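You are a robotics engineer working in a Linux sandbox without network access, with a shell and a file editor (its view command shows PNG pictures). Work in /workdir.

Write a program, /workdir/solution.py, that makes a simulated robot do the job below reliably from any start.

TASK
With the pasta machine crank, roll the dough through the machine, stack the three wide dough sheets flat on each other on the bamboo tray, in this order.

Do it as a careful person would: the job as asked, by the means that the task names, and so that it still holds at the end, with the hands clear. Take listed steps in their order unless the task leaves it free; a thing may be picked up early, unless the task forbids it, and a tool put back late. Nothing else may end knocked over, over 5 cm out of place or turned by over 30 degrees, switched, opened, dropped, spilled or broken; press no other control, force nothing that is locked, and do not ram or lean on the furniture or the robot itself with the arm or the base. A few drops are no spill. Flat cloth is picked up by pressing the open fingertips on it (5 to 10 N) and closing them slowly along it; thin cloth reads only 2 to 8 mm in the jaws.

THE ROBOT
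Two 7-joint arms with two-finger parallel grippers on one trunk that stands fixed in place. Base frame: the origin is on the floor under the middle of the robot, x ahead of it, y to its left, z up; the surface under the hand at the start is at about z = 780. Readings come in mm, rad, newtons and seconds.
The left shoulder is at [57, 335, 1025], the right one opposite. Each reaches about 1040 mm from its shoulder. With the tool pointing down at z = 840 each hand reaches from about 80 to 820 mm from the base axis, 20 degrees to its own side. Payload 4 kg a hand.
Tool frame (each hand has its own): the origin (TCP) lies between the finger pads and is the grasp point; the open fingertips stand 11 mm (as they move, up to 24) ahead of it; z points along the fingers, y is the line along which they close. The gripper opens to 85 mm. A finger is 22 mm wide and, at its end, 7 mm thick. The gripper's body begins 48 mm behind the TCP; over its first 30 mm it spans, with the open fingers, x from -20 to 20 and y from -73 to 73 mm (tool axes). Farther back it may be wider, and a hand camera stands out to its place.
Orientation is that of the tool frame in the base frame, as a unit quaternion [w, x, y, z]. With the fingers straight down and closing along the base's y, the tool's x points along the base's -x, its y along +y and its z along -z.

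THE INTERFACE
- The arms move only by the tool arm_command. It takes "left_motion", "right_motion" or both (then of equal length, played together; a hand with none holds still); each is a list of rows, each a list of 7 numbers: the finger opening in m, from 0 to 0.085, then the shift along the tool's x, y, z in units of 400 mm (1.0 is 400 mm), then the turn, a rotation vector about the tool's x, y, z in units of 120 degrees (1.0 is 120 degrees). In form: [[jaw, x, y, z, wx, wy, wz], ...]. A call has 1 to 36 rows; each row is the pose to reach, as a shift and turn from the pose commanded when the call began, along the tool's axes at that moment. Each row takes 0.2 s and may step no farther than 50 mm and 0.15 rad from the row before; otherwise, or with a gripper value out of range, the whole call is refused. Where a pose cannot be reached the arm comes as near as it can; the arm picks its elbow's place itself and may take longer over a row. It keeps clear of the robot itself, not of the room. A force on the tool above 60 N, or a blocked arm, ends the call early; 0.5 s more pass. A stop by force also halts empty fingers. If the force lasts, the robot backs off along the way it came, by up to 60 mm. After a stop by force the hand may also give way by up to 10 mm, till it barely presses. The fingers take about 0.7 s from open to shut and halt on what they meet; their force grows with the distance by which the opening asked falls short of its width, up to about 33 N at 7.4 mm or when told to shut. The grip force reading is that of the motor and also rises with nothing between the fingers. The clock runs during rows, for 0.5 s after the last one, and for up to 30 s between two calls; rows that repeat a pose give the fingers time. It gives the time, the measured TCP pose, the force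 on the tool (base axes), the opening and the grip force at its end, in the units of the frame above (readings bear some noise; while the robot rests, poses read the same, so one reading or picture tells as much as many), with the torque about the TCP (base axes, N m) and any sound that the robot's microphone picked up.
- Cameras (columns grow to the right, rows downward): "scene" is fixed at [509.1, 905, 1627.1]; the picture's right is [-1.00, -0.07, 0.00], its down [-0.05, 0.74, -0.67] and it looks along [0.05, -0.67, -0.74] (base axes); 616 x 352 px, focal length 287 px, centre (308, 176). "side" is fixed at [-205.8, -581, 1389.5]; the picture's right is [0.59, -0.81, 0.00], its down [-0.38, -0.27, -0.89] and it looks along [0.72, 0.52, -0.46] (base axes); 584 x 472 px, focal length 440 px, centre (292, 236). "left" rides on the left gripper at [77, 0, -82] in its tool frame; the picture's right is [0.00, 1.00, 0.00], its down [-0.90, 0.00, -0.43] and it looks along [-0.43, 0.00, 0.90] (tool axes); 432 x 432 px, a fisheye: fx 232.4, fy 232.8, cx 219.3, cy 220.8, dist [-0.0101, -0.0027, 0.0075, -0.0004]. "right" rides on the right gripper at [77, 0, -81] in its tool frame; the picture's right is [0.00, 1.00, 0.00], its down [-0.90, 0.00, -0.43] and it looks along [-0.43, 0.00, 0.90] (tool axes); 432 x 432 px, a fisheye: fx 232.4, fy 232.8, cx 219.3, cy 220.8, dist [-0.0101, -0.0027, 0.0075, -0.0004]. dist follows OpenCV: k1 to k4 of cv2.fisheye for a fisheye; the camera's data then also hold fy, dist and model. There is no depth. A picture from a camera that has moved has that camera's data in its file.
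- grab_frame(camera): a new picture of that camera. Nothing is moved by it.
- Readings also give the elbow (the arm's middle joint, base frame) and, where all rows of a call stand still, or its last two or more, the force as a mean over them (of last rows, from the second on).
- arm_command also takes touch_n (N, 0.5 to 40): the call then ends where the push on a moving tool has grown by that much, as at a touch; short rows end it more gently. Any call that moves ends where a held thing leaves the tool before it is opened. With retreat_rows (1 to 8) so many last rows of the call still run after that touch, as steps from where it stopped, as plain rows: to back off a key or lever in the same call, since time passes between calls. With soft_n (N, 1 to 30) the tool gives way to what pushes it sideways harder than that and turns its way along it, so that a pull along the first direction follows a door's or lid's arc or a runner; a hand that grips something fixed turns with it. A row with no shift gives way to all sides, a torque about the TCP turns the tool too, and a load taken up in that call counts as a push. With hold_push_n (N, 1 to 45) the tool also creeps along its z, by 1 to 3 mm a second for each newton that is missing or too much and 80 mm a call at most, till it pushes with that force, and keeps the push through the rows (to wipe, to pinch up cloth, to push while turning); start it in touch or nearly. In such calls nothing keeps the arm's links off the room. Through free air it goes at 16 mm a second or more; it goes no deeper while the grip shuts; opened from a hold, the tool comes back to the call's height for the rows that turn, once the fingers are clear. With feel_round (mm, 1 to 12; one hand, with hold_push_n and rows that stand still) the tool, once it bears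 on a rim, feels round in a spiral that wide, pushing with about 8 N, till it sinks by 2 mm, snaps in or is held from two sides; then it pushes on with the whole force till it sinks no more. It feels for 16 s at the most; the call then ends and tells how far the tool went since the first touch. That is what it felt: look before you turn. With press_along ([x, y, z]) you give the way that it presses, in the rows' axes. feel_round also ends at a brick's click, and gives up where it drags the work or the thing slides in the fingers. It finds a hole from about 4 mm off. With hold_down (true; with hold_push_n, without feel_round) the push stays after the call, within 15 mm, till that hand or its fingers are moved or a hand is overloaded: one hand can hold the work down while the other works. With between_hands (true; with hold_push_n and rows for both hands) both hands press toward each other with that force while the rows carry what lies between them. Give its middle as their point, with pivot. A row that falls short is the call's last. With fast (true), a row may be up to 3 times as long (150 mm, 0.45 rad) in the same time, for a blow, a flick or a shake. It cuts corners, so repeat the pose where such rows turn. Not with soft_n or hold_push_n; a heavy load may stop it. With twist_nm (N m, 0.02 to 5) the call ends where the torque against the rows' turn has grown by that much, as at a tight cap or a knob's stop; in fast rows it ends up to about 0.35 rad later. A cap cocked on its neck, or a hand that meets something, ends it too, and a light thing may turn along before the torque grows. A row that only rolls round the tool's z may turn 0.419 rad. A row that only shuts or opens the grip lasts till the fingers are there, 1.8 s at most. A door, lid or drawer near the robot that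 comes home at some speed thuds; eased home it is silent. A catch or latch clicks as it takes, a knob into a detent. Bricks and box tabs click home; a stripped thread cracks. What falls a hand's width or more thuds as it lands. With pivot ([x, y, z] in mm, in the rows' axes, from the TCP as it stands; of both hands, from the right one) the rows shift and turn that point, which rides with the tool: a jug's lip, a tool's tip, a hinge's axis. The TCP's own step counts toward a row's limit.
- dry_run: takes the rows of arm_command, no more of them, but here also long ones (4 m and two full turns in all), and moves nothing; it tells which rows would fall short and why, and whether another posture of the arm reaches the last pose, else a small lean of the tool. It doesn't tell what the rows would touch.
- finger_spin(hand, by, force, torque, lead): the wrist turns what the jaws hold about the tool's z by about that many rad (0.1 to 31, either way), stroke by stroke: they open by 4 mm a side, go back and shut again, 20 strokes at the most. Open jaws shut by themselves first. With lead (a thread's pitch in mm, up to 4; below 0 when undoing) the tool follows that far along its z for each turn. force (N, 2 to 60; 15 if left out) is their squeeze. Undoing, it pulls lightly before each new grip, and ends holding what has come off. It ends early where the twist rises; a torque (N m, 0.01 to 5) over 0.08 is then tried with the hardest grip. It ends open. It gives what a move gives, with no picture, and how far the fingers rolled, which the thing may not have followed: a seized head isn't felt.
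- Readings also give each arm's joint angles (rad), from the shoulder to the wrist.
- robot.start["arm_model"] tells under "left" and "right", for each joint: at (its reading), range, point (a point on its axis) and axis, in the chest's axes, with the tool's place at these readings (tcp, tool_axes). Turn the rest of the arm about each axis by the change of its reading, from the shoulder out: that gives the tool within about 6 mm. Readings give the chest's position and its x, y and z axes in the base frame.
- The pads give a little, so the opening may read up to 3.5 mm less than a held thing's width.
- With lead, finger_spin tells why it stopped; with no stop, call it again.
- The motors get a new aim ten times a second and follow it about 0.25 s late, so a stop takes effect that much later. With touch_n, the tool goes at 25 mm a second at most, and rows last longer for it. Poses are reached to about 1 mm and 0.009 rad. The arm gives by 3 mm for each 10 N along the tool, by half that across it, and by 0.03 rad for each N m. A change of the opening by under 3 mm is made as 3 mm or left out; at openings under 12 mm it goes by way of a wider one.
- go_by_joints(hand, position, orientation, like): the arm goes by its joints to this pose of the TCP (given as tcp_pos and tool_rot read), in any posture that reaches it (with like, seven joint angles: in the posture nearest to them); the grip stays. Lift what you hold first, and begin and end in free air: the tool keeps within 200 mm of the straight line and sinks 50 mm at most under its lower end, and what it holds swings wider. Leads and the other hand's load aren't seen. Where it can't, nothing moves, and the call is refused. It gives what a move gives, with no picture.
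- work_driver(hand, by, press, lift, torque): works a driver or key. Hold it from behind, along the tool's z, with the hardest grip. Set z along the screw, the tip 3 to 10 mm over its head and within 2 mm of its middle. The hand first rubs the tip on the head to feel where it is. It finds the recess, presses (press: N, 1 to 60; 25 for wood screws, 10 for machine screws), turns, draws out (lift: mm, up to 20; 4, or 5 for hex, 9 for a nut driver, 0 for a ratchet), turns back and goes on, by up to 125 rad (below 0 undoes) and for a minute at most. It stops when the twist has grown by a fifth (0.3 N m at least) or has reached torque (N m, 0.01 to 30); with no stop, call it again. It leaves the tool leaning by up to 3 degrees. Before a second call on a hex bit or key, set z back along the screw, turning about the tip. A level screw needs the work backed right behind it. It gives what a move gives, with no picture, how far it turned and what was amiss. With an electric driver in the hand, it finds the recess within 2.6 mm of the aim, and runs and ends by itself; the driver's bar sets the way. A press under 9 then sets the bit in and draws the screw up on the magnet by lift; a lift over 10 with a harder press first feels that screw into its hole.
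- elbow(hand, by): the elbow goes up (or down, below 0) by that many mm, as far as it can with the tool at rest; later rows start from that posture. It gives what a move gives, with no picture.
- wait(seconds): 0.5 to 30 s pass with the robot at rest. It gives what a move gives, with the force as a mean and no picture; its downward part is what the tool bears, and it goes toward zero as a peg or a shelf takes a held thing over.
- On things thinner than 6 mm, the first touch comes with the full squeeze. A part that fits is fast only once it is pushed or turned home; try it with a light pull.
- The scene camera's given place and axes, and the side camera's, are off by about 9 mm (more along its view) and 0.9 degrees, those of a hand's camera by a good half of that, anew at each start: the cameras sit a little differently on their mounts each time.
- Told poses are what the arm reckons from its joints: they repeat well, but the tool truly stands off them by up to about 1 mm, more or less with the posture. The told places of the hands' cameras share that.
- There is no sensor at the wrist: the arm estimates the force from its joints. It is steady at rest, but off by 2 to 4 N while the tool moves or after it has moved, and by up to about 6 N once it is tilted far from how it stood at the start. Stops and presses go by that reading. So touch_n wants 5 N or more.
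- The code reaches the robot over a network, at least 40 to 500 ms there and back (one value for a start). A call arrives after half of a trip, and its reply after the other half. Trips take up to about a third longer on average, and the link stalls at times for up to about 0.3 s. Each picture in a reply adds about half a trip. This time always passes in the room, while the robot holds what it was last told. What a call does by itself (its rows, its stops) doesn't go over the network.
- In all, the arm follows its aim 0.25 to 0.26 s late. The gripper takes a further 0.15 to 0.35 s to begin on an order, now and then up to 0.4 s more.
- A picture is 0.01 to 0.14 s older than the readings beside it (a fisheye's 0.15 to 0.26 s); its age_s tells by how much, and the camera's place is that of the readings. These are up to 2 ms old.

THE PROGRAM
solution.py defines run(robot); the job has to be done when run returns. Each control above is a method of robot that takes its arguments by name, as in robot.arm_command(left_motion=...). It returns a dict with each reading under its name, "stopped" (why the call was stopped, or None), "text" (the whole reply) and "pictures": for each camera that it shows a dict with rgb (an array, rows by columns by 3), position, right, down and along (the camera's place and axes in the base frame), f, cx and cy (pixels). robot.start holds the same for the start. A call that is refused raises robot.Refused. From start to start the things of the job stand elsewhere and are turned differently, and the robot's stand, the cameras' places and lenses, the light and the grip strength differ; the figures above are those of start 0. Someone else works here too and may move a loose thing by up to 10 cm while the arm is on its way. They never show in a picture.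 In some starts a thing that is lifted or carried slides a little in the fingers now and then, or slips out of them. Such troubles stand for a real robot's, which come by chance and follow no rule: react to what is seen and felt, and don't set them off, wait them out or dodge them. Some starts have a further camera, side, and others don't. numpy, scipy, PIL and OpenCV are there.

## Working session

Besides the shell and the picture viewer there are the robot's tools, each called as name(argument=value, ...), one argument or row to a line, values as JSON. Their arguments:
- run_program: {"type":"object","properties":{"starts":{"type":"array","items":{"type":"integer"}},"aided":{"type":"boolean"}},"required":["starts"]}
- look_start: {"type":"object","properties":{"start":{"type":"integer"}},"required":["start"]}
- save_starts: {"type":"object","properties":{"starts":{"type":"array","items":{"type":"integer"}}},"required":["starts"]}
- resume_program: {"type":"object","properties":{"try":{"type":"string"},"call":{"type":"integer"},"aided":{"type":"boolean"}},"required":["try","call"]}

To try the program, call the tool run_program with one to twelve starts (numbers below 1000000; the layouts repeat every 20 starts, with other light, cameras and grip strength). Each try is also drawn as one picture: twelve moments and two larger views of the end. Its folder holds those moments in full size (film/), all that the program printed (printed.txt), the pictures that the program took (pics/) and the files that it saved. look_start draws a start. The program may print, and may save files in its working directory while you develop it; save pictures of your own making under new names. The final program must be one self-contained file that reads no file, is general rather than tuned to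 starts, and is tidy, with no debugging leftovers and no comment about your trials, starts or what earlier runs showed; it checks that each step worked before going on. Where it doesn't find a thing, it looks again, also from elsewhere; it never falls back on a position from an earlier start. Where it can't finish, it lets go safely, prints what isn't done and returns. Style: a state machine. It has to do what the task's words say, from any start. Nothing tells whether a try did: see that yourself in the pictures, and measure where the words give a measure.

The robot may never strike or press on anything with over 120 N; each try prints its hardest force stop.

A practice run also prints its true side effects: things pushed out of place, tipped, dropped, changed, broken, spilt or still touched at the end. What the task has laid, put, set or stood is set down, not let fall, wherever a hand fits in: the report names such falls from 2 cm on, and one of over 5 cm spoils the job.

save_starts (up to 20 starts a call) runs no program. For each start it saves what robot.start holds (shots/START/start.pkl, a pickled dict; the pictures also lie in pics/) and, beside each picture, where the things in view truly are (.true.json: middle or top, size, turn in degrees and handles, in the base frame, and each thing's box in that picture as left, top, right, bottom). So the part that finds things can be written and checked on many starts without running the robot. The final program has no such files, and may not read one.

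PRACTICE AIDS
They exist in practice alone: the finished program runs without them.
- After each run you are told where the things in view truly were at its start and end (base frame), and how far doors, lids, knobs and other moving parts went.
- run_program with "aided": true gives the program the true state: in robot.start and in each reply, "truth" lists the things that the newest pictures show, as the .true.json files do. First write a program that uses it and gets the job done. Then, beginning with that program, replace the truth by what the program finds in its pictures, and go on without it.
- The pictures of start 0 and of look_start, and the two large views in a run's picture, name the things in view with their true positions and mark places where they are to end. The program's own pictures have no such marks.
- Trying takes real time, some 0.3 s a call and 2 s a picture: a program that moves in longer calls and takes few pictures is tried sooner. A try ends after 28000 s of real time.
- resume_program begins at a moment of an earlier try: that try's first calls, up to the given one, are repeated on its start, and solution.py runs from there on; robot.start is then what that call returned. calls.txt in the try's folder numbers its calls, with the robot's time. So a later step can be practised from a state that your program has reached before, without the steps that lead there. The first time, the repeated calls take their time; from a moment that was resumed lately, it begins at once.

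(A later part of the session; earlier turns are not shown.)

run_program(
  starts=[160,161,162,163,164,165,166,167,168,169,172,175],
)

```text
start 160: the program ran to its end; ended at 374 s after 172 calls; force stops 0; side effects: none; picture: runs/045_start160/film.png
truly, at the start (base frame, mm): pasta machine crank middle [503.0, -495.0, 871.0], turned to -0.0 degrees (shut 0.0, open 360.0); flattened dough piece middle [532.0, -547.0, 901.0]; dough sheet middle [804.0, -276.0, 782.0]; dough sheet middle [740.0, -286.0, 782.0]; dough sheet middle [676.0, -285.0, 782.0]; bamboo tray middle [718.0, 457.0, 796.0], turned -88.0 degrees; purple spatula middle [522.0, -296.0, 784.0], turned -151.0 degrees; dough lump middle [616.0, 74.0, 827.0]; floury dough bowl middle [608.0, 58.0, 827.0], turned -90.0 degrees; plain roller middle [566.0, -548.0, 880.0], turned to -0.0 degrees (shut 0.0, open 360.0); thickness dial middle [668.0, -536.0, 880.0], turned to 45.0 degrees (shut 0.0, open 270.0); left wide noodle roller middle [563.0, -600.0, 887.0], turned to 0.0 degrees (shut 0.0, open 360.0); right wide noodle roller middle [562.0, -617.0, 887.0], turned to 0.0 degrees (shut 0.0, open 360.0); left fine noodle roller middle [561.0, -635.0, 887.0], turned to 0.0 degrees (shut 0.0, open 360.0); right fine noodle roller middle [560.0, -652.0, 887.0], turned to 0.0 degrees (shut 0.0, open 360.0)
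truly, at the end (base frame, mm): pasta machine crank middle [503.0, -495.0, 871.0], turned to 720.2 degrees (shut 0.0, open 360.0); flattened dough piece middle [541.0, -462.0, 789.0]; dough sheet middle [615.0, 402.0, 798.0]; dough sheet middle [610.0, 393.0, 795.0]; dough sheet middle [613.0, 394.0, 792.0]; bamboo tray middle [718.0, 457.0, 796.0], turned -88.0 degrees; thickness dial middle [668.0, -536.0, 880.0], turned to 45.0 degrees (shut 0.0, open 270.0); pepper packet middle [813.0, -526.0, 820.0]; purple spatula middle [522.0, -296.0, 784.0], turned -151.0 degrees; baking powder lid middle [750.0, -585.0, 884.0], turned 100.0 degrees; margarine lid middle [865.0, -563.0, 866.0], turned -65.0 degrees; dough ball middle [864.0, -93.0, 795.0]; baking powder tub middle [750.0, -585.0, 835.0], turned 100.0 degrees; plain roller middle [566.0, -548.0, 880.0], turned to 720.2 degrees (shut 0.0, open 360.0); margarine tub middle [865.0, -563.0, 826.0], turned -65.0 degrees; blue plastic basin middle [814.0, -586.0, 829.0], turned -90.0 degrees
truly, parts that move: pasta machine crank turns from 0 (shut) to 360 (open) degrees: -0 at the start, -0 to 720.2 on the way, 720.2 at the end; plain roller turns from 0 (shut) to 360 (open) degrees: -0 at the start, -0 to 720.2 on the way, 720.2 at the end; thickness dial turns from 0 (shut) to 270 (open) degrees: 45 at the start, 44.9 to 45 on the way, 45 at the end; left wide noodle roller turns from 0 (shut) to 360 (open) degrees: 0 at the start, 0 to 0 on the way, 0 at the end; right wide noodle roller turns from 0 (shut) to 360 (open) degrees: 0 at the start, 0 to 0 on the way, 0 at the end; left fine noodle roller turns from 0 (shut) to 360 (open) degrees: 0 at the start, 0 to 0 on the way, 0 at the end; right fine noodle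 roller turns from 0 (shut) to 360 (open) degrees: 0 at the start, 0 to 0 on the way, 0 at the end
The dough is rolled and the sheets are stacked.

start 161: the program ran to its end; ended at 444 s after 183 calls; force stops 0; side effects: none; picture: runs/045_start161/film.png
truly, at the start (base frame, mm): pasta machine crank middle [503.0, -495.0, 871.0], turned to -0.0 degrees (shut 0.0, open 360.0); flattened dough piece middle [532.0, -547.0, 901.0]; dough sheet middle [804.0, -276.0, 782.0]; dough sheet middle [740.0, -286.0, 782.0]; dough sheet middle [676.0, -285.0, 782.0]; bamboo tray middle [636.0, 440.0, 796.0], turned -83.0 degrees; purple spatula middle [522.0, -296.0, 784.0], turned -151.0 degrees; dough lump middle [616.0, 74.0, 827.0]; floury dough bowl middle [608.0, 58.0, 827.0], turned -90.0 degrees; plain roller middle [566.0, -548.0, 880.0], turned to -0.0 degrees (shut 0.0, open 360.0); thickness dial middle [668.0, -536.0, 880.0], turned to 45.0 degrees (shut 0.0, open 270.0); left wide noodle roller middle [563.0, -600.0, 887.0], turned to 0.0 degrees (shut 0.0, open 360.0); right wide noodle roller middle [562.0, -617.0, 887.0], turned to 0.0 degrees (shut 0.0, open 360.0); dough ball middle [797.0, 105.0, 797.0]; left fine noodle roller middle [561.0, -635.0, 887.0], turned to 0.0 degrees (shut 0.0, open 360.0)
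truly, at the end (base frame, mm): pasta machine crank middle [503.0, -495.0, 871.0], turned to 718.5 degrees (shut 0.0, open 360.0); flattened dough piece middle [542.0, -462.0, 789.0]; dough sheet middle [539.0, 397.0, 798.0]; dough sheet middle [532.0, 386.0, 795.0]; dough sheet middle [527.0, 386.0, 792.0]; bamboo tray middle [636.0, 440.0, 796.0], turned -83.0 degrees; thickness dial middle [668.0, -536.0, 880.0], turned to 45.0 degrees (shut 0.0, open 270.0); pepper packet middle [813.0, -526.0, 820.0]; purple spatula middle [522.0, -296.0, 784.0], turned -151.0 degrees; baking powder lid middle [750.0, -585.0, 884.0], turned 100.0 degrees; dough ball middle [864.0, -93.0, 795.0]; margarine lid middle [865.0, -563.0, 866.0], turned -65.0 degrees; baking powder tub middle [750.0, -585.0, 835.0], turned 100.0 degrees; margarine tub middle [865.0, -563.0, 826.0], turned -65.0 degrees; plain roller middle [566.0, -548.0, 880.0], turned to 718.5 degrees (shut 0.0, open 360.0); dough ball middle [910.0, -85.0, 795.0]
truly, parts that move: pasta machine crank turns from 0 (shut) to 360 (open) degrees: -0 at the start, -0 to 718.5 on the way, 718.5 at the end; plain roller turns from 0 (shut) to 360 (open) degrees: -0 at the start, -0 to 718.5 on the way, 718.5 at the end; thickness dial turns from 0 (shut) to 270 (open) degrees: 45 at the start, 44.9 to 45 on the way, 45 at the end; left wide noodle roller turns from 0 (shut) to 360 (open) degrees: 0 at the start, 0 to 0 on the way, 0 at the end; right wide noodle roller turns from 0 (shut) to 360 (open) degrees: 0 at the start, 0 to 0 on the way, 0 at the end; left fine noodle roller turns from 0 (shut) to 360 (open) degrees: 0 at the start, 0 to 0 on the way, 0 at the end; right fine noodle roller turns from 0 (shut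) to 360 (open) degrees: 0 at the start, 0 to 0 on the way, 0 at the end
The dough is rolled and the sheets are stacked.

start 162: the program ran to its end; ended at 361 s after 161 calls; force stops 0; side effects: none; picture: runs/045_start162/film.png
truly, at the start (base frame, mm): pasta machine crank middle [503.0, -495.0, 871.0], turned to -0.0 degrees (shut 0.0, open 360.0); flattened dough piece middle [532.0, -547.0, 901.0]; dough sheet middle [804.0, -276.0, 782.0]; dough sheet middle [740.0, -286.0, 782.0]; dough sheet middle [676.0, -285.0, 782.0]; bamboo tray middle [645.0, 463.0, 796.0], turned -94.0 degrees; dough lump middle [616.0, 74.0, 827.0]; floury dough bowl middle [608.0, 58.0, 827.0], turned -90.0 degrees; purple spatula middle [522.0, -296.0, 784.0], turned -151.0 degrees; dough ball middle [797.0, 105.0, 797.0]
truly, at the end (base frame, mm): pasta machine crank middle [503.0, -495.0, 871.0], turned to 720.1 degrees (shut 0.0, open 360.0); flattened dough piece middle [541.0, -462.0, 789.0]; dough sheet middle [532.0, 457.0, 798.0]; dough sheet middle [532.0, 441.0, 795.0]; dough sheet middle [534.0, 448.0, 792.0]; bamboo tray middle [645.0, 463.0, 796.0], turned -94.0 degrees; thickness dial middle [668.0, -536.0, 880.0], turned to 45.0 degrees (shut 0.0, open 270.0); pepper packet middle [813.0, -526.0, 820.0]; purple spatula middle [522.0, -296.0, 784.0], turned -151.0 degrees; baking powder lid middle [750.0, -585.0, 884.0], turned 100.0 degrees; margarine lid middle [865.0, -563.0, 866.0], turned -65.0 degrees; baking powder tub middle [750.0, -585.0, 835.0], turned 100.0 degrees; dough ball middle [864.0, -93.0, 795.0]; plain roller middle [566.0, -548.0, 880.0], turned to 720.1 degrees (shut 0.0, open 360.0); margarine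 tub middle [865.0, -563.0, 826.0], turned -65.0 degrees; blue plastic basin middle [814.0, -586.0, 829.0], turned -90.0 degrees
truly, parts that move: pasta machine crank turns from 0 (shut) to 360 (open) degrees: -0 at the start, -0 to 720.1 on the way, 720.1 at the end; plain roller turns from 0 (shut) to 360 (open) degrees: -0 at the start, -0 to 720.1 on the way, 720.1 at the end; right wide noodle roller turns from 0 (shut) to 360 (open) degrees: 0 at the start, 0 to 0 on the way, 0 at the end; left fine noodle roller turns from 0 (shut) to 360 (open) degrees: 0 at the start, 0 to 0 on the way, 0 at the end; right fine noodle roller turns from 0 (shut) to 360 (open) degrees: 0 at the start, 0 to 0 on the way, 0 at the end; thickness dial turns from 0 (shut) to 270 (open) degrees: 45 at the start, 44.9 to 45 on the way, 45 at the end; left wide noodle roller turns from 0 (shut) to 360 (open) degrees: 0 at the start, 0 to 0 on the way, 0 at the end
The dough is rolled and the sheets are stacked.

start 163: the program ran to its end; ended at 457 s after 173 calls; force stops 0; side effects: none; picture: runs/045_start163/film.png
truly, at the start (base frame, mm): pasta machine crank middle [503.0, -445.0, 871.0], turned to -0.0 degrees (shut 0.0, open 360.0); flattened dough piece middle [532.0, -497.0, 901.0]; dough sheet middle [804.0, -226.0, 782.0]; dough sheet middle [740.0, -236.0, 782.0]; dough sheet middle [676.0, -235.0, 782.0]; bamboo tray middle [727.0, 509.0, 796.0], turned -92.0 degrees; floury dough bowl middle [608.0, 108.0, 827.0], turned -90.0 degrees; dough lump middle [616.0, 124.0, 827.0]; purple spatula middle [522.0, -246.0, 784.0], turned -151.0 degrees; plain roller middle [566.0, -498.0, 880.0], turned to -0.0 degrees (shut 0.0, open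 360.0); thickness dial middle [668.0, -486.0, 880.0], turned to 45.0 degrees (shut 0.0, open 270.0); right wide noodle roller middle [562.0, -567.0, 887.0], turned to 0.0 degrees (shut 0.0, open 360.0); left fine noodle roller middle [561.0, -585.0, 887.0], turned to 0.0 degrees (shut 0.0, open 360.0); right fine noodle roller middle [560.0, -602.0, 887.0], turned to 0.0 degrees (shut 0.0, open 360.0); baking powder lid middle [750.0, -535.0, 884.0], turned 100.0 degrees; dough ball middle [797.0, 155.0, 797.0]
truly, at the end (base frame, mm): pasta machine crank middle [503.0, -445.0, 871.0], turned to 719.1 degrees (shut 0.0, open 360.0); flattened dough piece middle [541.0, -412.0, 789.0]; dough sheet middle [591.0, 470.0, 799.0]; dough sheet middle [592.0, 448.0, 795.0]; dough sheet middle [583.0, 445.0, 792.0]; bamboo tray middle [727.0, 509.0, 796.0], turned -92.0 degrees; thickness dial middle [668.0, -486.0, 880.0], turned to 45.0 degrees (shut 0.0, open 270.0); pepper packet middle [813.0, -476.0, 820.0]; purple spatula middle [522.0, -246.0, 784.0], turned -151.0 degrees; baking powder lid middle [750.0, -535.0, 884.0], turned 100.0 degrees; margarine lid middle [865.0, -513.0, 866.0], turned -65.0 degrees; dough ball middle [864.0, -43.0, 795.0]; baking powder tub middle [750.0, -535.0, 835.0], turned 100.0 degrees; plain roller middle [566.0, -498.0, 880.0], turned to 719.1 degrees (shut 0.0, open 360.0); margarine tub middle [865.0, -513.0, 826.0], turned -65.0 degrees; blue plastic basin middle [814.0, -536.0, 829.0], turned -90.0 degrees
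truly, parts that move: pasta machine crank turns from 0 (shut) to 360 (open) degrees: -0 at the start, -0 to 719.3 on the way, 719.1 at the end; plain roller turns from 0 (shut) to 360 (open) degrees: -0 at the start, -0 to 719.3 on the way, 719.1 at the end; thickness dial turns from 0 (shut) to 270 (open) degrees: 45 at the start, 44.9 to 45 on the way, 45 at the end; right wide noodle roller turns from 0 (shut) to 360 (open) degrees: 0 at the start, 0 to 0 on the way, 0 at the end; left fine noodle roller turns from 0 (shut) to 360 (open) degrees: 0 at the start, 0 to 0 on the way, 0 at the end; right fine noodle roller turns from 0 (shut) to 360 (open) degrees: 0 at the start, 0 to 0 on the way, 0 at the end; left wide noodle roller turns from 0 (shut) to 360 (open) degrees: 0 at the start, 0 to 0 on the way, 0 at the end
The dough is rolled and the sheets are stacked.
Sheet 3 clung to the fingers; its held end may be creased.

start 164: the program ran to its end; ended at 422 s after 178 calls; force stops 0; side effects: none; picture: runs/045_start164/film.png
truly, at the start (base frame, mm): pasta machine crank middle [503.0, -495.0, 871.0], turned to -0.0 degrees (shut 0.0, open 360.0); flattened dough piece middle [532.0, -547.0, 901.0]; dough sheet middle [804.0, -276.0, 782.0]; dough sheet middle [740.0, -286.0, 782.0]; dough sheet middle [676.0, -285.0, 782.0]; bamboo tray middle [722.0, 445.0, 796.0], turned -85.0 degrees; purple spatula middle [522.0, -296.0, 784.0], turned -151.0 degrees; dough lump middle [616.0, 74.0, 827.0]; floury dough bowl middle [608.0, 58.0, 827.0], turned -90.0 degrees; plain roller middle [566.0, -548.0, 880.0], turned to -0.0 degrees (shut 0.0, open 360.0); left wide noodle roller middle [563.0, -600.0, 887.0], turned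 to 0.0 degrees (shut 0.0, open 360.0); thickness dial middle [668.0, -536.0, 880.0], turned to 45.0 degrees (shut 0.0, open 270.0); right wide noodle roller middle [562.0, -617.0, 887.0], turned to 0.0 degrees (shut 0.0, open 360.0); left fine noodle roller middle [561.0, -635.0, 887.0], turned to 0.0 degrees (shut 0.0, open 360.0); right fine noodle roller middle [560.0, -652.0, 887.0], turned to 0.0 degrees (shut 0.0, open 360.0); baking powder lid middle [750.0, -585.0, 884.0], turned 100.0 degrees
truly, at the end (base frame, mm): pasta machine crank middle [503.0, -495.0, 871.0], turned to 720.0 degrees (shut 0.0, open 360.0); flattened dough piece middle [541.0, -461.0, 789.0]; dough sheet middle [631.0, 402.0, 799.0]; dough sheet middle [621.0, 375.0, 796.0]; dough sheet middle [625.0, 384.0, 792.0]; bamboo tray middle [721.0, 445.0, 796.0], turned -85.0 degrees; thickness dial middle [668.0, -536.0, 880.0], turned to 45.0 degrees (shut 0.0, open 270.0); purple spatula middle [522.0, -296.0, 784.0], turned -151.0 degrees; pepper packet middle [813.0, -526.0, 820.0]; baking powder lid middle [750.0, -585.0, 884.0], turned 100.0 degrees; margarine lid middle [865.0, -563.0, 866.0], turned -65.0 degrees; dough ball middle [864.0, -93.0, 795.0]; baking powder tub middle [750.0, -585.0, 835.0], turned 100.0 degrees; plain roller middle [566.0, -548.0, 880.0], turned to 720.0 degrees (shut 0.0, open 360.0); margarine tub middle [865.0, -563.0, 826.0], turned -65.0 degrees; blue plastic basin middle [814.0, -586.0, 829.0], turned -90.0 degrees
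truly, parts that move: pasta machine crank turns from 0 (shut) to 360 (open) degrees: -0 at the start, -0 to 720 on the way, 720 at the end; plain roller turns from 0 (shut) to 360 (open) degrees: -0 at the start, -0 to 720 on the way, 720 at the end; left wide noodle roller turns from 0 (shut) to 360 (open) degrees: 0 at the start, 0 to 0 on the way, 0 at the end; thickness dial turns from 0 (shut) to 270 (open) degrees: 45 at the start, 44.9 to 45 on the way, 45 at the end; right wide noodle roller turns from 0 (shut) to 360 (open) degrees: 0 at the start, 0 to 0 on the way, 0 at the end; left fine noodle roller turns from 0 (shut) to 360 (open) degrees: 0 at the start, 0 to 0 on the way, 0 at the end; right fine noodle roller turns from 0 (shut) to 360 (open) degrees: 0 at the start, 0 to 0 on the way, 0 at the end
The dough is rolled and the sheets are stacked.

start 165: the program ran to its end; ended at 342 s after 158 calls; force stops 0; side effects: none; picture: runs/045_start165/film.png
truly, at the start (base frame, mm): pasta machine crank middle [503.0, -595.0, 871.0], turned to -0.0 degrees (shut 0.0, open 360.0); flattened dough piece middle [532.0, -647.0, 901.0]; dough sheet middle [804.0, -376.0, 782.0]; dough sheet middle [740.0, -386.0, 782.0]; dough sheet middle [676.0, -385.0, 782.0]; bamboo tray middle [678.0, 338.0, 796.0], turned -87.0 degrees; dough lump middle [616.0, -26.0, 827.0]; floury dough bowl middle [608.0, -42.0, 827.0], turned -90.0 degrees; purple spatula middle [522.0, -396.0, 784.0], turned -151.0 degrees; plain roller middle [566.0, -648.0, 880.0], turned to -0.0 degrees (shut 0.0, open 360.0); dough ball middle [797.0, 5.0, 797.0]; left wide noodle roller middle [563.0, -700.0, 887.0], turned to 0.0 degrees (shut 0.0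, open 360.0); thickness dial middle [668.0, -636.0, 880.0], turned to 45.0 degrees (shut 0.0, open 270.0)
truly, at the end (base frame, mm): pasta machine crank middle [503.0, -595.0, 871.0], turned to 720.6 degrees (shut 0.0, open 360.0); flattened dough piece middle [541.0, -561.0, 789.0]; dough sheet middle [589.0, 302.0, 799.0]; dough sheet middle [586.0, 292.0, 795.0]; dough sheet middle [583.0, 292.0, 792.0]; bamboo tray middle [678.0, 338.0, 796.0], turned -87.0 degrees; thickness dial middle [668.0, -636.0, 880.0], turned to 45.0 degrees (shut 0.0, open 270.0); pepper packet middle [813.0, -626.0, 820.0]; purple spatula middle [522.0, -396.0, 784.0], turned -151.0 degrees; baking powder lid middle [750.0, -685.0, 884.0], turned 100.0 degrees; margarine lid middle [865.0, -663.0, 866.0], turned -65.0 degrees; dough ball middle [864.0, -193.0, 795.0]; baking powder tub middle [750.0, -685.0, 835.0], turned 100.0 degrees; plain roller middle [566.0, -648.0, 880.0], turned to 720.6 degrees (shut 0.0, open 360.0); margarine tub middle [865.0, -663.0, 826.0], turned -65.0 degrees; blue plastic basin middle [814.0, -686.0, 829.0], turned -90.0 degrees
truly, parts that move: pasta machine crank turns from 0 (shut) to 360 (open) degrees: -0 at the start, -0 to 720.6 on the way, 720.6 at the end; plain roller turns from 0 (shut) to 360 (open) degrees: -0 at the start, -0 to 720.6 on the way, 720.6 at the end; left wide noodle roller turns from 0 (shut) to 360 (open) degrees: 0 at the start, 0 to 0 on the way, 0 at the end; thickness dial turns from 0 (shut) to 270 (open) degrees: 45 at the start, 44.9 to 45 on the way, 45 at the end; right wide noodle roller turns from 0 (shut) to 360 (open) degrees: 0 at the start, 0 to 0 on the way, 0 at the end; left fine noodle roller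 turns from 0 (shut) to 360 (open) degrees: 0 at the start, 0 to 0 on the way, 0 at the end; right fine noodle roller turns from 0 (shut) to 360 (open) degrees: 0 at the start, 0 to 0 on the way, 0 at the end
The dough is rolled and the sheets are stacked.

start 166: the program ran to its end; ended at 345 s after 165 calls; force stops 0; side effects: none; picture: runs/045_start166/film.png
truly, at the start (base frame, mm): pasta machine crank middle [503.0, -495.0, 871.0], turned to -0.0 degrees (shut 0.0, open 360.0); flattened dough piece middle [532.0, -547.0, 901.0]; dough sheet middle [804.0, -276.0, 782.0]; dough sheet middle [740.0, -286.0, 782.0]; dough sheet middle [676.0, -285.0, 782.0]; bamboo tray middle [599.0, 461.0, 796.0], turned -89.0 degrees; purple spatula middle [522.0, -296.0, 784.0], turned -151.0 degrees; dough lump middle [616.0, 74.0, 827.0]; floury dough bowl middle [608.0, 58.0, 827.0], turned -90.0 degrees; plain roller middle [566.0, -548.0, 880.0], turned to -0.0 degrees (shut 0.0, open 360.0); thickness dial middle [668.0, -536.0, 880.0], turned to 45.0 degrees (shut 0.0, open 270.0); left wide noodle roller middle [563.0, -600.0, 887.0], turned to 0.0 degrees (shut 0.0, open 360.0); right wide noodle roller middle [562.0, -617.0, 887.0], turned to 0.0 degrees (shut 0.0, open 360.0); left fine noodle roller middle [561.0, -635.0, 887.0], turned to 0.0 degrees (shut 0.0, open 360.0)
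truly, at the end (base frame, mm): pasta machine crank middle [503.0, -495.0, 871.0], turned to 719.6 degrees (shut 0.0, open 360.0); flattened dough piece middle [541.0, -461.0, 789.0]; dough sheet middle [494.0, 442.0, 798.0]; dough sheet middle [490.0, 429.0, 795.0]; dough sheet middle [494.0, 437.0, 792.0]; bamboo tray middle [599.0, 461.0, 796.0], turned -89.0 degrees; thickness dial middle [668.0, -536.0, 880.0], turned to 45.0 degrees (shut 0.0, open 270.0); pepper packet middle [813.0, -526.0, 820.0]; dried celery packet middle [771.0, -532.0, 807.0]; purple spatula middle [522.0, -296.0, 784.0], turned -151.0 degrees; baking powder lid middle [750.0, -585.0, 884.0], turned 100.0 degrees; margarine lid middle [865.0, -563.0, 866.0], turned -65.0 degrees; baking powder tub middle [750.0, -585.0, 835.0], turned 100.0 degrees; dough ball middle [864.0, -93.0, 795.0]; plain roller middle [566.0, -548.0, 880.0], turned to 719.6 degrees (shut 0.0, open 360.0); margarine tub middle [865.0, -563.0, 826.0], turned -65.0 degrees
truly, parts that move: pasta machine crank turns from 0 (shut) to 360 (open) degrees: -0 at the start, -0 to 719.6 on the way, 719.6 at the end; plain roller turns from 0 (shut) to 360 (open) degrees: -0 at the start, -0 to 719.6 on the way, 719.6 at the end; thickness dial turns from 0 (shut) to 270 (open) degrees: 45 at the start, 44.9 to 45 on the way, 45 at the end; left wide noodle roller turns from 0 (shut) to 360 (open) degrees: 0 at the start, 0 to 0 on the way, 0 at the end; right wide noodle roller turns from 0 (shut) to 360 (open) degrees: 0 at the start, 0 to 0 on the way, 0 at the end; left fine noodle roller turns from 0 (shut) to 360 (open) degrees: 0 at the start, 0 to 0 on the way, 0 at the end; right fine noodle roller turns from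 0 (shut) to 360 (open) degrees: 0 at the start, 0 to 0 on the way, 0 at the end
The dough is rolled and the sheets are stacked.

start 167: the program ran to its end; ended at 360 s after 158 calls; force stops 0; side effects: none; picture: runs/045_start167/film.png
truly, at the start (base frame, mm): pasta machine crank middle [503.0, -445.0, 871.0], turned to -0.0 degrees (shut 0.0, open 360.0); flattened dough piece middle [532.0, -497.0, 901.0]; dough sheet middle [804.0, -226.0, 782.0]; dough sheet middle [740.0, -236.0, 782.0]; dough sheet middle [676.0, -235.0, 782.0]; bamboo tray middle [678.0, 508.0, 796.0], turned -87.0 degrees; purple spatula middle [522.0, -246.0, 784.0], turned -151.0 degrees; plain roller middle [566.0, -498.0, 880.0], turned to -0.0 degrees (shut 0.0, open 360.0); dough lump middle [616.0, 124.0, 827.0]; thickness dial middle [668.0, -486.0, 880.0], turned to 45.0 degrees (shut 0.0, open 270.0); floury dough bowl middle [608.0, 108.0, 827.0], turned -90.0 degrees; left wide noodle roller middle [563.0, -550.0, 887.0], turned to 0.0 degrees (shut 0.0, open 360.0); right wide noodle roller middle [562.0, -567.0, 887.0], turned to 0.0 degrees (shut 0.0, open 360.0); left fine noodle roller middle [561.0, -585.0, 887.0], turned to 0.0 degrees (shut 0.0, open 360.0); right fine noodle roller middle [560.0, -602.0, 887.0], turned to 0.0 degrees (shut 0.0, open 360.0); baking powder lid middle [750.0, -535.0, 884.0], turned 100.0 degrees
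truly, at the end (base frame, mm): pasta machine crank middle [503.0, -445.0, 871.0], turned to 720.4 degrees (shut 0.0, open 360.0); flattened dough piece middle [541.0, -412.0, 789.0]; dough sheet middle [552.0, 445.0, 799.0]; dough sheet middle [553.0, 430.0, 796.0]; dough sheet middle [554.0, 436.0, 792.0]; bamboo tray middle [678.0, 508.0, 796.0], turned -87.0 degrees; thickness dial middle [668.0, -486.0, 880.0], turned to 45.0 degrees (shut 0.0, open 270.0); pepper packet middle [813.0, -476.0, 820.0]; dried celery packet middle [771.0, -482.0, 807.0]; purple spatula middle [522.0, -246.0, 784.0], turned -151.0 degrees; baking powder lid middle [750.0, -535.0, 884.0], turned 100.0 degrees; margarine lid middle [865.0, -513.0, 866.0], turned -65.0 degrees; dough ball middle [864.0, -43.0, 795.0]; baking powder tub middle [750.0, -535.0, 835.0], turned 100.0 degrees; plain roller middle [566.0, -498.0, 880.0], turned to 720.4 degrees (shut 0.0, open 360.0); margarine tub middle [865.0, -513.0, 826.0], turned -65.0 degrees
truly, parts that move: pasta machine crank turns from 0 (shut) to 360 (open) degrees: -0 at the start, -0 to 720.4 on the way, 720.4 at the end; plain roller turns from 0 (shut) to 360 (open) degrees: -0 at the start, -0 to 720.4 on the way, 720.4 at the end; thickness dial turns from 0 (shut) to 270 (open) degrees: 45 at the start, 44.9 to 45 on the way, 45 at the end; left wide noodle roller turns from 0 (shut) to 360 (open) degrees: 0 at the start, 0 to 0 on the way, 0 at the end; right wide noodle roller turns from 0 (shut) to 360 (open) degrees: 0 at the start, 0 to 0 on the way, 0 at the end; left fine noodle roller turns from 0 (shut) to 360 (open) degrees: 0 at the start, 0 to 0 on the way, 0 at the end; right fine noodle roller turns from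 0 (shut) to 360 (open) degrees: 0 at the start, 0 to 0 on the way, 0 at the end
The dough is rolled and the sheets are stacked.

start 168: the program ran to its end; ended at 362 s after 159 calls; force stops 0; side effects: none; picture: runs/045_start168/film.png
truly, at the start (base frame, mm): pasta machine crank middle [503.0, -445.0, 871.0], turned to -0.0 degrees (shut 0.0, open 360.0); flattened dough piece middle [532.0, -497.0, 901.0]; dough sheet middle [804.0, -226.0, 782.0]; dough sheet middle [740.0, -235.0, 782.0]; dough sheet middle [676.0, -235.0, 782.0]; bamboo tray middle [708.0, 493.0, 796.0], turned -85.0 degrees; dough lump middle [616.0, 124.0, 827.0]; floury dough bowl middle [608.0, 108.0, 827.0], turned -90.0 degrees; purple spatula middle [522.0, -246.0, 784.0], turned -151.0 degrees; plain roller middle [566.0, -498.0, 880.0], turned to -0.0 degrees (shut 0.0, open 360.0); thickness dial middle [668.0, -486.0, 880.0], turned to 45.0 degrees (shut 0.0, open 270.0)
truly, at the end (base frame, mm): pasta machine crank middle [503.0, -445.0, 871.0], turned to 720.1 degrees (shut 0.0, open 360.0); flattened dough piece middle [541.0, -411.0, 789.0]; dough sheet middle [596.0, 425.0, 798.0]; dough sheet middle [593.0, 412.0, 795.0]; dough sheet middle [593.0, 416.0, 792.0]; bamboo tray middle [708.0, 493.0, 796.0], turned -85.0 degrees; thickness dial middle [668.0, -486.0, 880.0], turned to 45.0 degrees (shut 0.0, open 270.0); pepper packet middle [813.0, -476.0, 820.0]; purple spatula middle [522.0, -246.0, 784.0], turned -151.0 degrees; baking powder lid middle [750.0, -535.0, 884.0], turned 100.0 degrees; margarine lid middle [865.0, -512.0, 866.0], turned -65.0 degrees; dough ball middle [864.0, -43.0, 795.0]; baking powder tub middle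 [750.0, -535.0, 835.0], turned 100.0 degrees; plain roller middle [566.0, -498.0, 880.0], turned to 720.1 degrees (shut 0.0, open 360.0); margarine tub middle [865.0, -512.0, 826.0], turned -65.0 degrees; blue plastic basin middle [814.0, -536.0, 829.0], turned -90.0 degrees
truly, parts that move: pasta machine crank turns from 0 (shut) to 360 (open) degrees: -0 at the start, -0 to 720.1 on the way, 720.1 at the end; plain roller turns from 0 (shut) to 360 (open) degrees: -0 at the start, -0 to 720.1 on the way, 720.1 at the end; thickness dial turns from 0 (shut) to 270 (open) degrees: 45 at the start, 44.9 to 45 on the way, 45 at the end; right wide noodle roller turns from 0 (shut) to 360 (open) degrees: 0 at the start, 0 to 0 on the way, 0 at the end; left fine noodle roller turns from 0 (shut) to 360 (open) degrees: 0 at the start, 0 to 0 on the way, 0 at the end; right fine noodle roller turns from 0 (shut) to 360 (open) degrees: 0 at the start, 0 to 0 on the way, 0 at the end; left wide noodle roller turns from 0 (shut) to 360 (open) degrees: 0 at the start, 0 to 0 on the way, 0 at the end
The dough is rolled and the sheets are stacked.

start 169: the program ran to its end; ended at 437 s after 188 calls; force stops 0; side effects: none; picture: runs/045_start169/film.png
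truly, at the start (base frame, mm): pasta machine crank middle [503.0, -395.0, 871.0], turned to -0.0 degrees (shut 0.0, open 360.0); flattened dough piece middle [532.0, -447.0, 901.0]; dough sheet middle [804.0, -176.0, 782.0]; dough sheet middle [740.0, -185.0, 782.0]; dough sheet middle [676.0, -185.0, 782.0]; bamboo tray middle [672.0, 536.0, 796.0], turned -86.0 degrees; dough lump middle [616.0, 174.0, 827.0]; floury dough bowl middle [608.0, 158.0, 827.0], turned -90.0 degrees; purple spatula middle [522.0, -196.0, 784.0], turned -151.0 degrees; dough ball middle [797.0, 205.0, 797.0]; plain roller middle [566.0, -448.0, 880.0], turned to -0.0 degrees (shut 0.0, open 360.0); dough ball middle [811.0, 157.0, 797.0]; left wide noodle roller middle [563.0, -499.0, 887.0], turned to 0.0 degrees (shut 0.0, open 360.0); dough ball middle [853.0, 211.0, 796.0]; thickness dial middle [668.0, -436.0, 880.0], turned to 45.0 degrees (shut 0.0, open 270.0); right wide noodle roller middle [562.0, -516.0, 887.0], turned to 0.0 degrees (shut 0.0, open 360.0)
truly, at the end (base frame, mm): pasta machine crank middle [503.0, -395.0, 872.0], turned to 720.8 degrees (shut 0.0, open 360.0); flattened dough piece middle [541.0, -362.0, 789.0]; dough sheet middle [538.0, 477.0, 799.0]; dough sheet middle [550.0, 456.0, 795.0]; dough sheet middle [549.0, 456.0, 792.0]; bamboo tray middle [672.0, 536.0, 796.0], turned -86.0 degrees; thickness dial middle [668.0, -436.0, 880.0], turned to 45.0 degrees (shut 0.0, open 270.0); pepper packet middle [813.0, -426.0, 820.0]; purple spatula middle [522.0, -196.0, 784.0], turned -151.0 degrees; baking powder lid middle [750.0, -485.0, 884.0], turned 100.0 degrees; margarine lid middle [865.0, -462.0, 866.0], turned -65.0 degrees; baking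 powder tub middle [750.0, -485.0, 835.0], turned 100.0 degrees; dough ball middle [864.0, 7.0, 795.0]; plain roller middle [566.0, -448.0, 880.0], turned to 720.8 degrees (shut 0.0, open 360.0); margarine tub middle [865.0, -462.0, 826.0], turned -65.0 degrees; blue plastic basin middle [814.0, -486.0, 829.0], turned -90.0 degrees
truly, parts that move: pasta machine crank turns from 0 (shut) to 360 (open) degrees: -0 at the start, -0 to 720.8 on the way, 720.8 at the end; plain roller turns from 0 (shut) to 360 (open) degrees: -0 at the start, -0 to 720.8 on the way, 720.8 at the end; left wide noodle roller turns from 0 (shut) to 360 (open) degrees: 0 at the start, 0 to 0 on the way, 0 at the end; thickness dial turns from 0 (shut) to 270 (open) degrees: 45 at the start, 44.9 to 45 on the way, 45 at the end; right wide noodle roller turns from 0 (shut) to 360 (open) degrees: 0 at the start, 0 to 0 on the way, 0 at the end; left fine noodle roller turns from 0 (shut) to 360 (open) degrees: 0 at the start, 0 to 0 on the way, 0 at the end; right fine noodle roller turns from 0 (shut) to 360 (open) degrees: 0 at the start, 0 to 0 on the way, 0 at the end
The dough is rolled and the sheets are stacked.
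Sheet 3 clung to the fingers; its held end may be creased.

start 172: the program ran to its end; ended at 358 s after 162 calls; force stops 1, the hardest at 93 N; side effects: dough sheet is still touched; picture: runs/045_start172/film.png
truly, at the start (base frame, mm): pasta machine crank middle [503.0, -495.0, 871.0], turned to -0.0 degrees (shut 0.0, open 360.0); flattened dough piece middle [532.0, -547.0, 901.0]; dough sheet middle [804.0, -276.0, 782.0]; dough sheet middle [740.0, -286.0, 782.0]; dough sheet middle [676.0, -285.0, 782.0]; bamboo tray middle [695.0, 449.0, 796.0], turned -97.0 degrees; purple spatula middle [522.0, -296.0, 784.0], turned -151.0 degrees; dough lump middle [616.0, 74.0, 827.0]; floury dough bowl middle [608.0, 58.0, 827.0], turned -90.0 degrees; plain roller middle [566.0, -548.0, 880.0], turned to -0.0 degrees (shut 0.0, open 360.0)
truly, at the end (base frame, mm): pasta machine crank middle [503.0, -495.0, 871.0], turned to 719.4 degrees (shut 0.0, open 360.0); flattened dough piece middle [541.0, -461.0, 789.0]; dough sheet middle [805.0, -276.0, 782.0]; dough sheet middle [591.0, 435.0, 974.0]; dough sheet middle [598.0, 446.0, 792.0]; bamboo tray middle [695.0, 449.0, 796.0], turned -97.0 degrees; rested dough strip middle [809.0, 370.0, 791.0], its own corners [[722.0, 395.0, 790.0], [720.0, 365.0, 791.0], [896.0, 346.0, 791.0], [898.0, 377.0, 791.0]], 100% lying open; rested dough strip middle [824.0, 407.0, 791.0], its own corners [[748.0, 432.0, 790.0], [745.0, 405.0, 791.0], [901.0, 383.0, 791.0], [904.0, 409.0, 791.0]], 100% lying open; rested dough strip middle [819.0, 331.0, 791.0], its own corners [[747.0, 353.0, 790.0], [744.0, 328.0, 790.0], [892.0, 309.0, 790.0], [895.0, 335.0, 790.0]], 100% lying open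; rested dough strip middle [804.0, 294.0, 791.0], its own corners [[724.0, 322.0, 791.0], [720.0, 294.0, 791.0], [884.0, 267.0, 790.0], [888.0, 296.0, 791.0]], 100% lying open; dough lump middle [616.0, 74.0, 827.0]; floury dough bowl middle [608.0, 58.0, 827.0], turned -90.0 degrees; rolling pin middle [710.0, 735.0, 808.0], turned 0.0 degrees; dough ball middle [797.0, 105.0, 797.0]
truly, parts that move: pasta machine crank turns from 0 (shut) to 360 (open) degrees: -0 at the start, -0 to 719.4 on the way, 719.4 at the end; plain roller turns from 0 (shut) to 360 (open) degrees: -0 at the start, -0 to 719.4 on the way, 719.4 at the end; right wide noodle roller turns from 0 (shut) to 360 (open) degrees: 0 at the start, 0 to 0 on the way, 0 at the end; left fine noodle roller turns from 0 (shut) to 360 (open) degrees: 0 at the start, 0 to 0 on the way, 0 at the end; right fine noodle roller turns from 0 (shut) to 360 (open) degrees: 0 at the start, 0 to 0 on the way, 0 at the end; thickness dial turns from 0 (shut) to 270 (open) degrees: 45 at the start, 44.9 to 45 on the way, 45 at the end; left wide noodle roller turns from 0 (shut) to 360 (open) degrees: 0 at the start, 0 to 0 on the way, 0 at the end
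Not done: the left arm was held up (stopped in row 9 (right hand): the force on the tool passed its limit at 93 N (the readings are from after the stop); the commanded pose is now the measured one); only 1 of 3 sheets are stacked
Sheet 2 clung to the fingers; its held end may be creased.

start 175: the program ran to its end; ended at 345 s after 170 calls; force stops 0; side effects: none; picture: runs/045_start175/film.png
truly, at the start (base frame, mm): pasta machine crank middle [503.0, -495.0, 871.0], turned to -0.0 degrees (shut 0.0, open 360.0); flattened dough piece middle [532.0, -547.0, 901.0]; dough sheet middle [804.0, -276.0, 782.0]; dough sheet middle [740.0, -286.0, 782.0]; dough sheet middle [676.0, -285.0, 782.0]; bamboo tray middle [723.0, 479.0, 796.0], turned -90.0 degrees; purple spatula middle [522.0, -296.0, 784.0], turned -151.0 degrees; dough lump middle [616.0, 74.0, 827.0]; floury dough bowl middle [608.0, 58.0, 827.0], turned -90.0 degrees; plain roller middle [566.0, -548.0, 880.0], turned to -0.0 degrees (shut 0.0, open 360.0)
truly, at the end (base frame, mm): pasta machine crank middle [503.0, -495.0, 871.0], turned to 720.5 degrees (shut 0.0, open 360.0); flattened dough piece middle [541.0, -462.0, 789.0]; dough sheet middle [804.0, -276.0, 782.0]; dough sheet middle [743.0, -283.0, 782.0]; dough sheet middle [602.0, 399.0, 802.0]; bamboo tray middle [723.0, 479.0, 796.0], turned -90.0 degrees; rested dough strip middle [845.0, 414.0, 791.0], its own corners [[756.0, 429.0, 790.0], [757.0, 398.0, 791.0], [934.0, 401.0, 791.0], [933.0, 432.0, 791.0]], 100% lying open; rested dough strip middle [849.0, 338.0, 791.0], its own corners [[767.0, 357.0, 791.0], [766.0, 328.0, 791.0], [932.0, 321.0, 790.0], [932.0, 350.0, 791.0]], 100%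 lying open; rested dough strip middle [860.0, 376.0, 791.0], its own corners [[786.0, 390.0, 790.0], [786.0, 364.0, 790.0], [935.0, 363.0, 790.0], [934.0, 389.0, 790.0]], 100% lying open; rested dough strip middle [856.0, 452.0, 791.0], its own corners [[777.0, 468.0, 790.0], [777.0, 441.0, 791.0], [935.0, 437.0, 791.0], [935.0, 464.0, 791.0]], 100% lying open; dough lump middle [616.0, 74.0, 827.0]; floury dough bowl middle [608.0, 58.0, 827.0], turned -90.0 degrees; dough ball middle [797.0, 105.0, 797.0]; rolling pin middle [710.0, 735.0, 808.0], turned 0.0 degrees; dough ball middle [853.0, 111.0, 796.0]; dough ball middle [811.0, 57.0, 797.0]
truly, parts that move: pasta machine crank turns from 0 (shut) to 360 (open) degrees: -0 at the start, -0 to 720.5 on the way, 720.5 at the end; plain roller turns from 0 (shut) to 360 (open) degrees: -0 at the start, -0 to 720.5 on the way, 720.5 at the end; left wide noodle roller turns from 0 (shut) to 360 (open) degrees: 0 at the start, 0 to 0 on the way, 0 at the end; right wide noodle roller turns from 0 (shut) to 360 (open) degrees: 0 at the start, 0 to 0 on the way, 0 at the end; left fine noodle roller turns from 0 (shut) to 360 (open) degrees: 0 at the start, 0 to 0 on the way, 0 at the end; right fine noodle roller turns from 0 (shut) to 360 (open) degrees: 0 at the start, 0 to 0 on the way, 0 at the end; thickness dial turns from 0 (shut) to 270 (open) degrees: 45 at the start, 44.9 to 45 on the way, 45 at the end
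Not done: a sheet clings to the fingers; only 0 of 3 sheets are stacked
Sheet 1 clung to the fingers; its held end may be creased.
```

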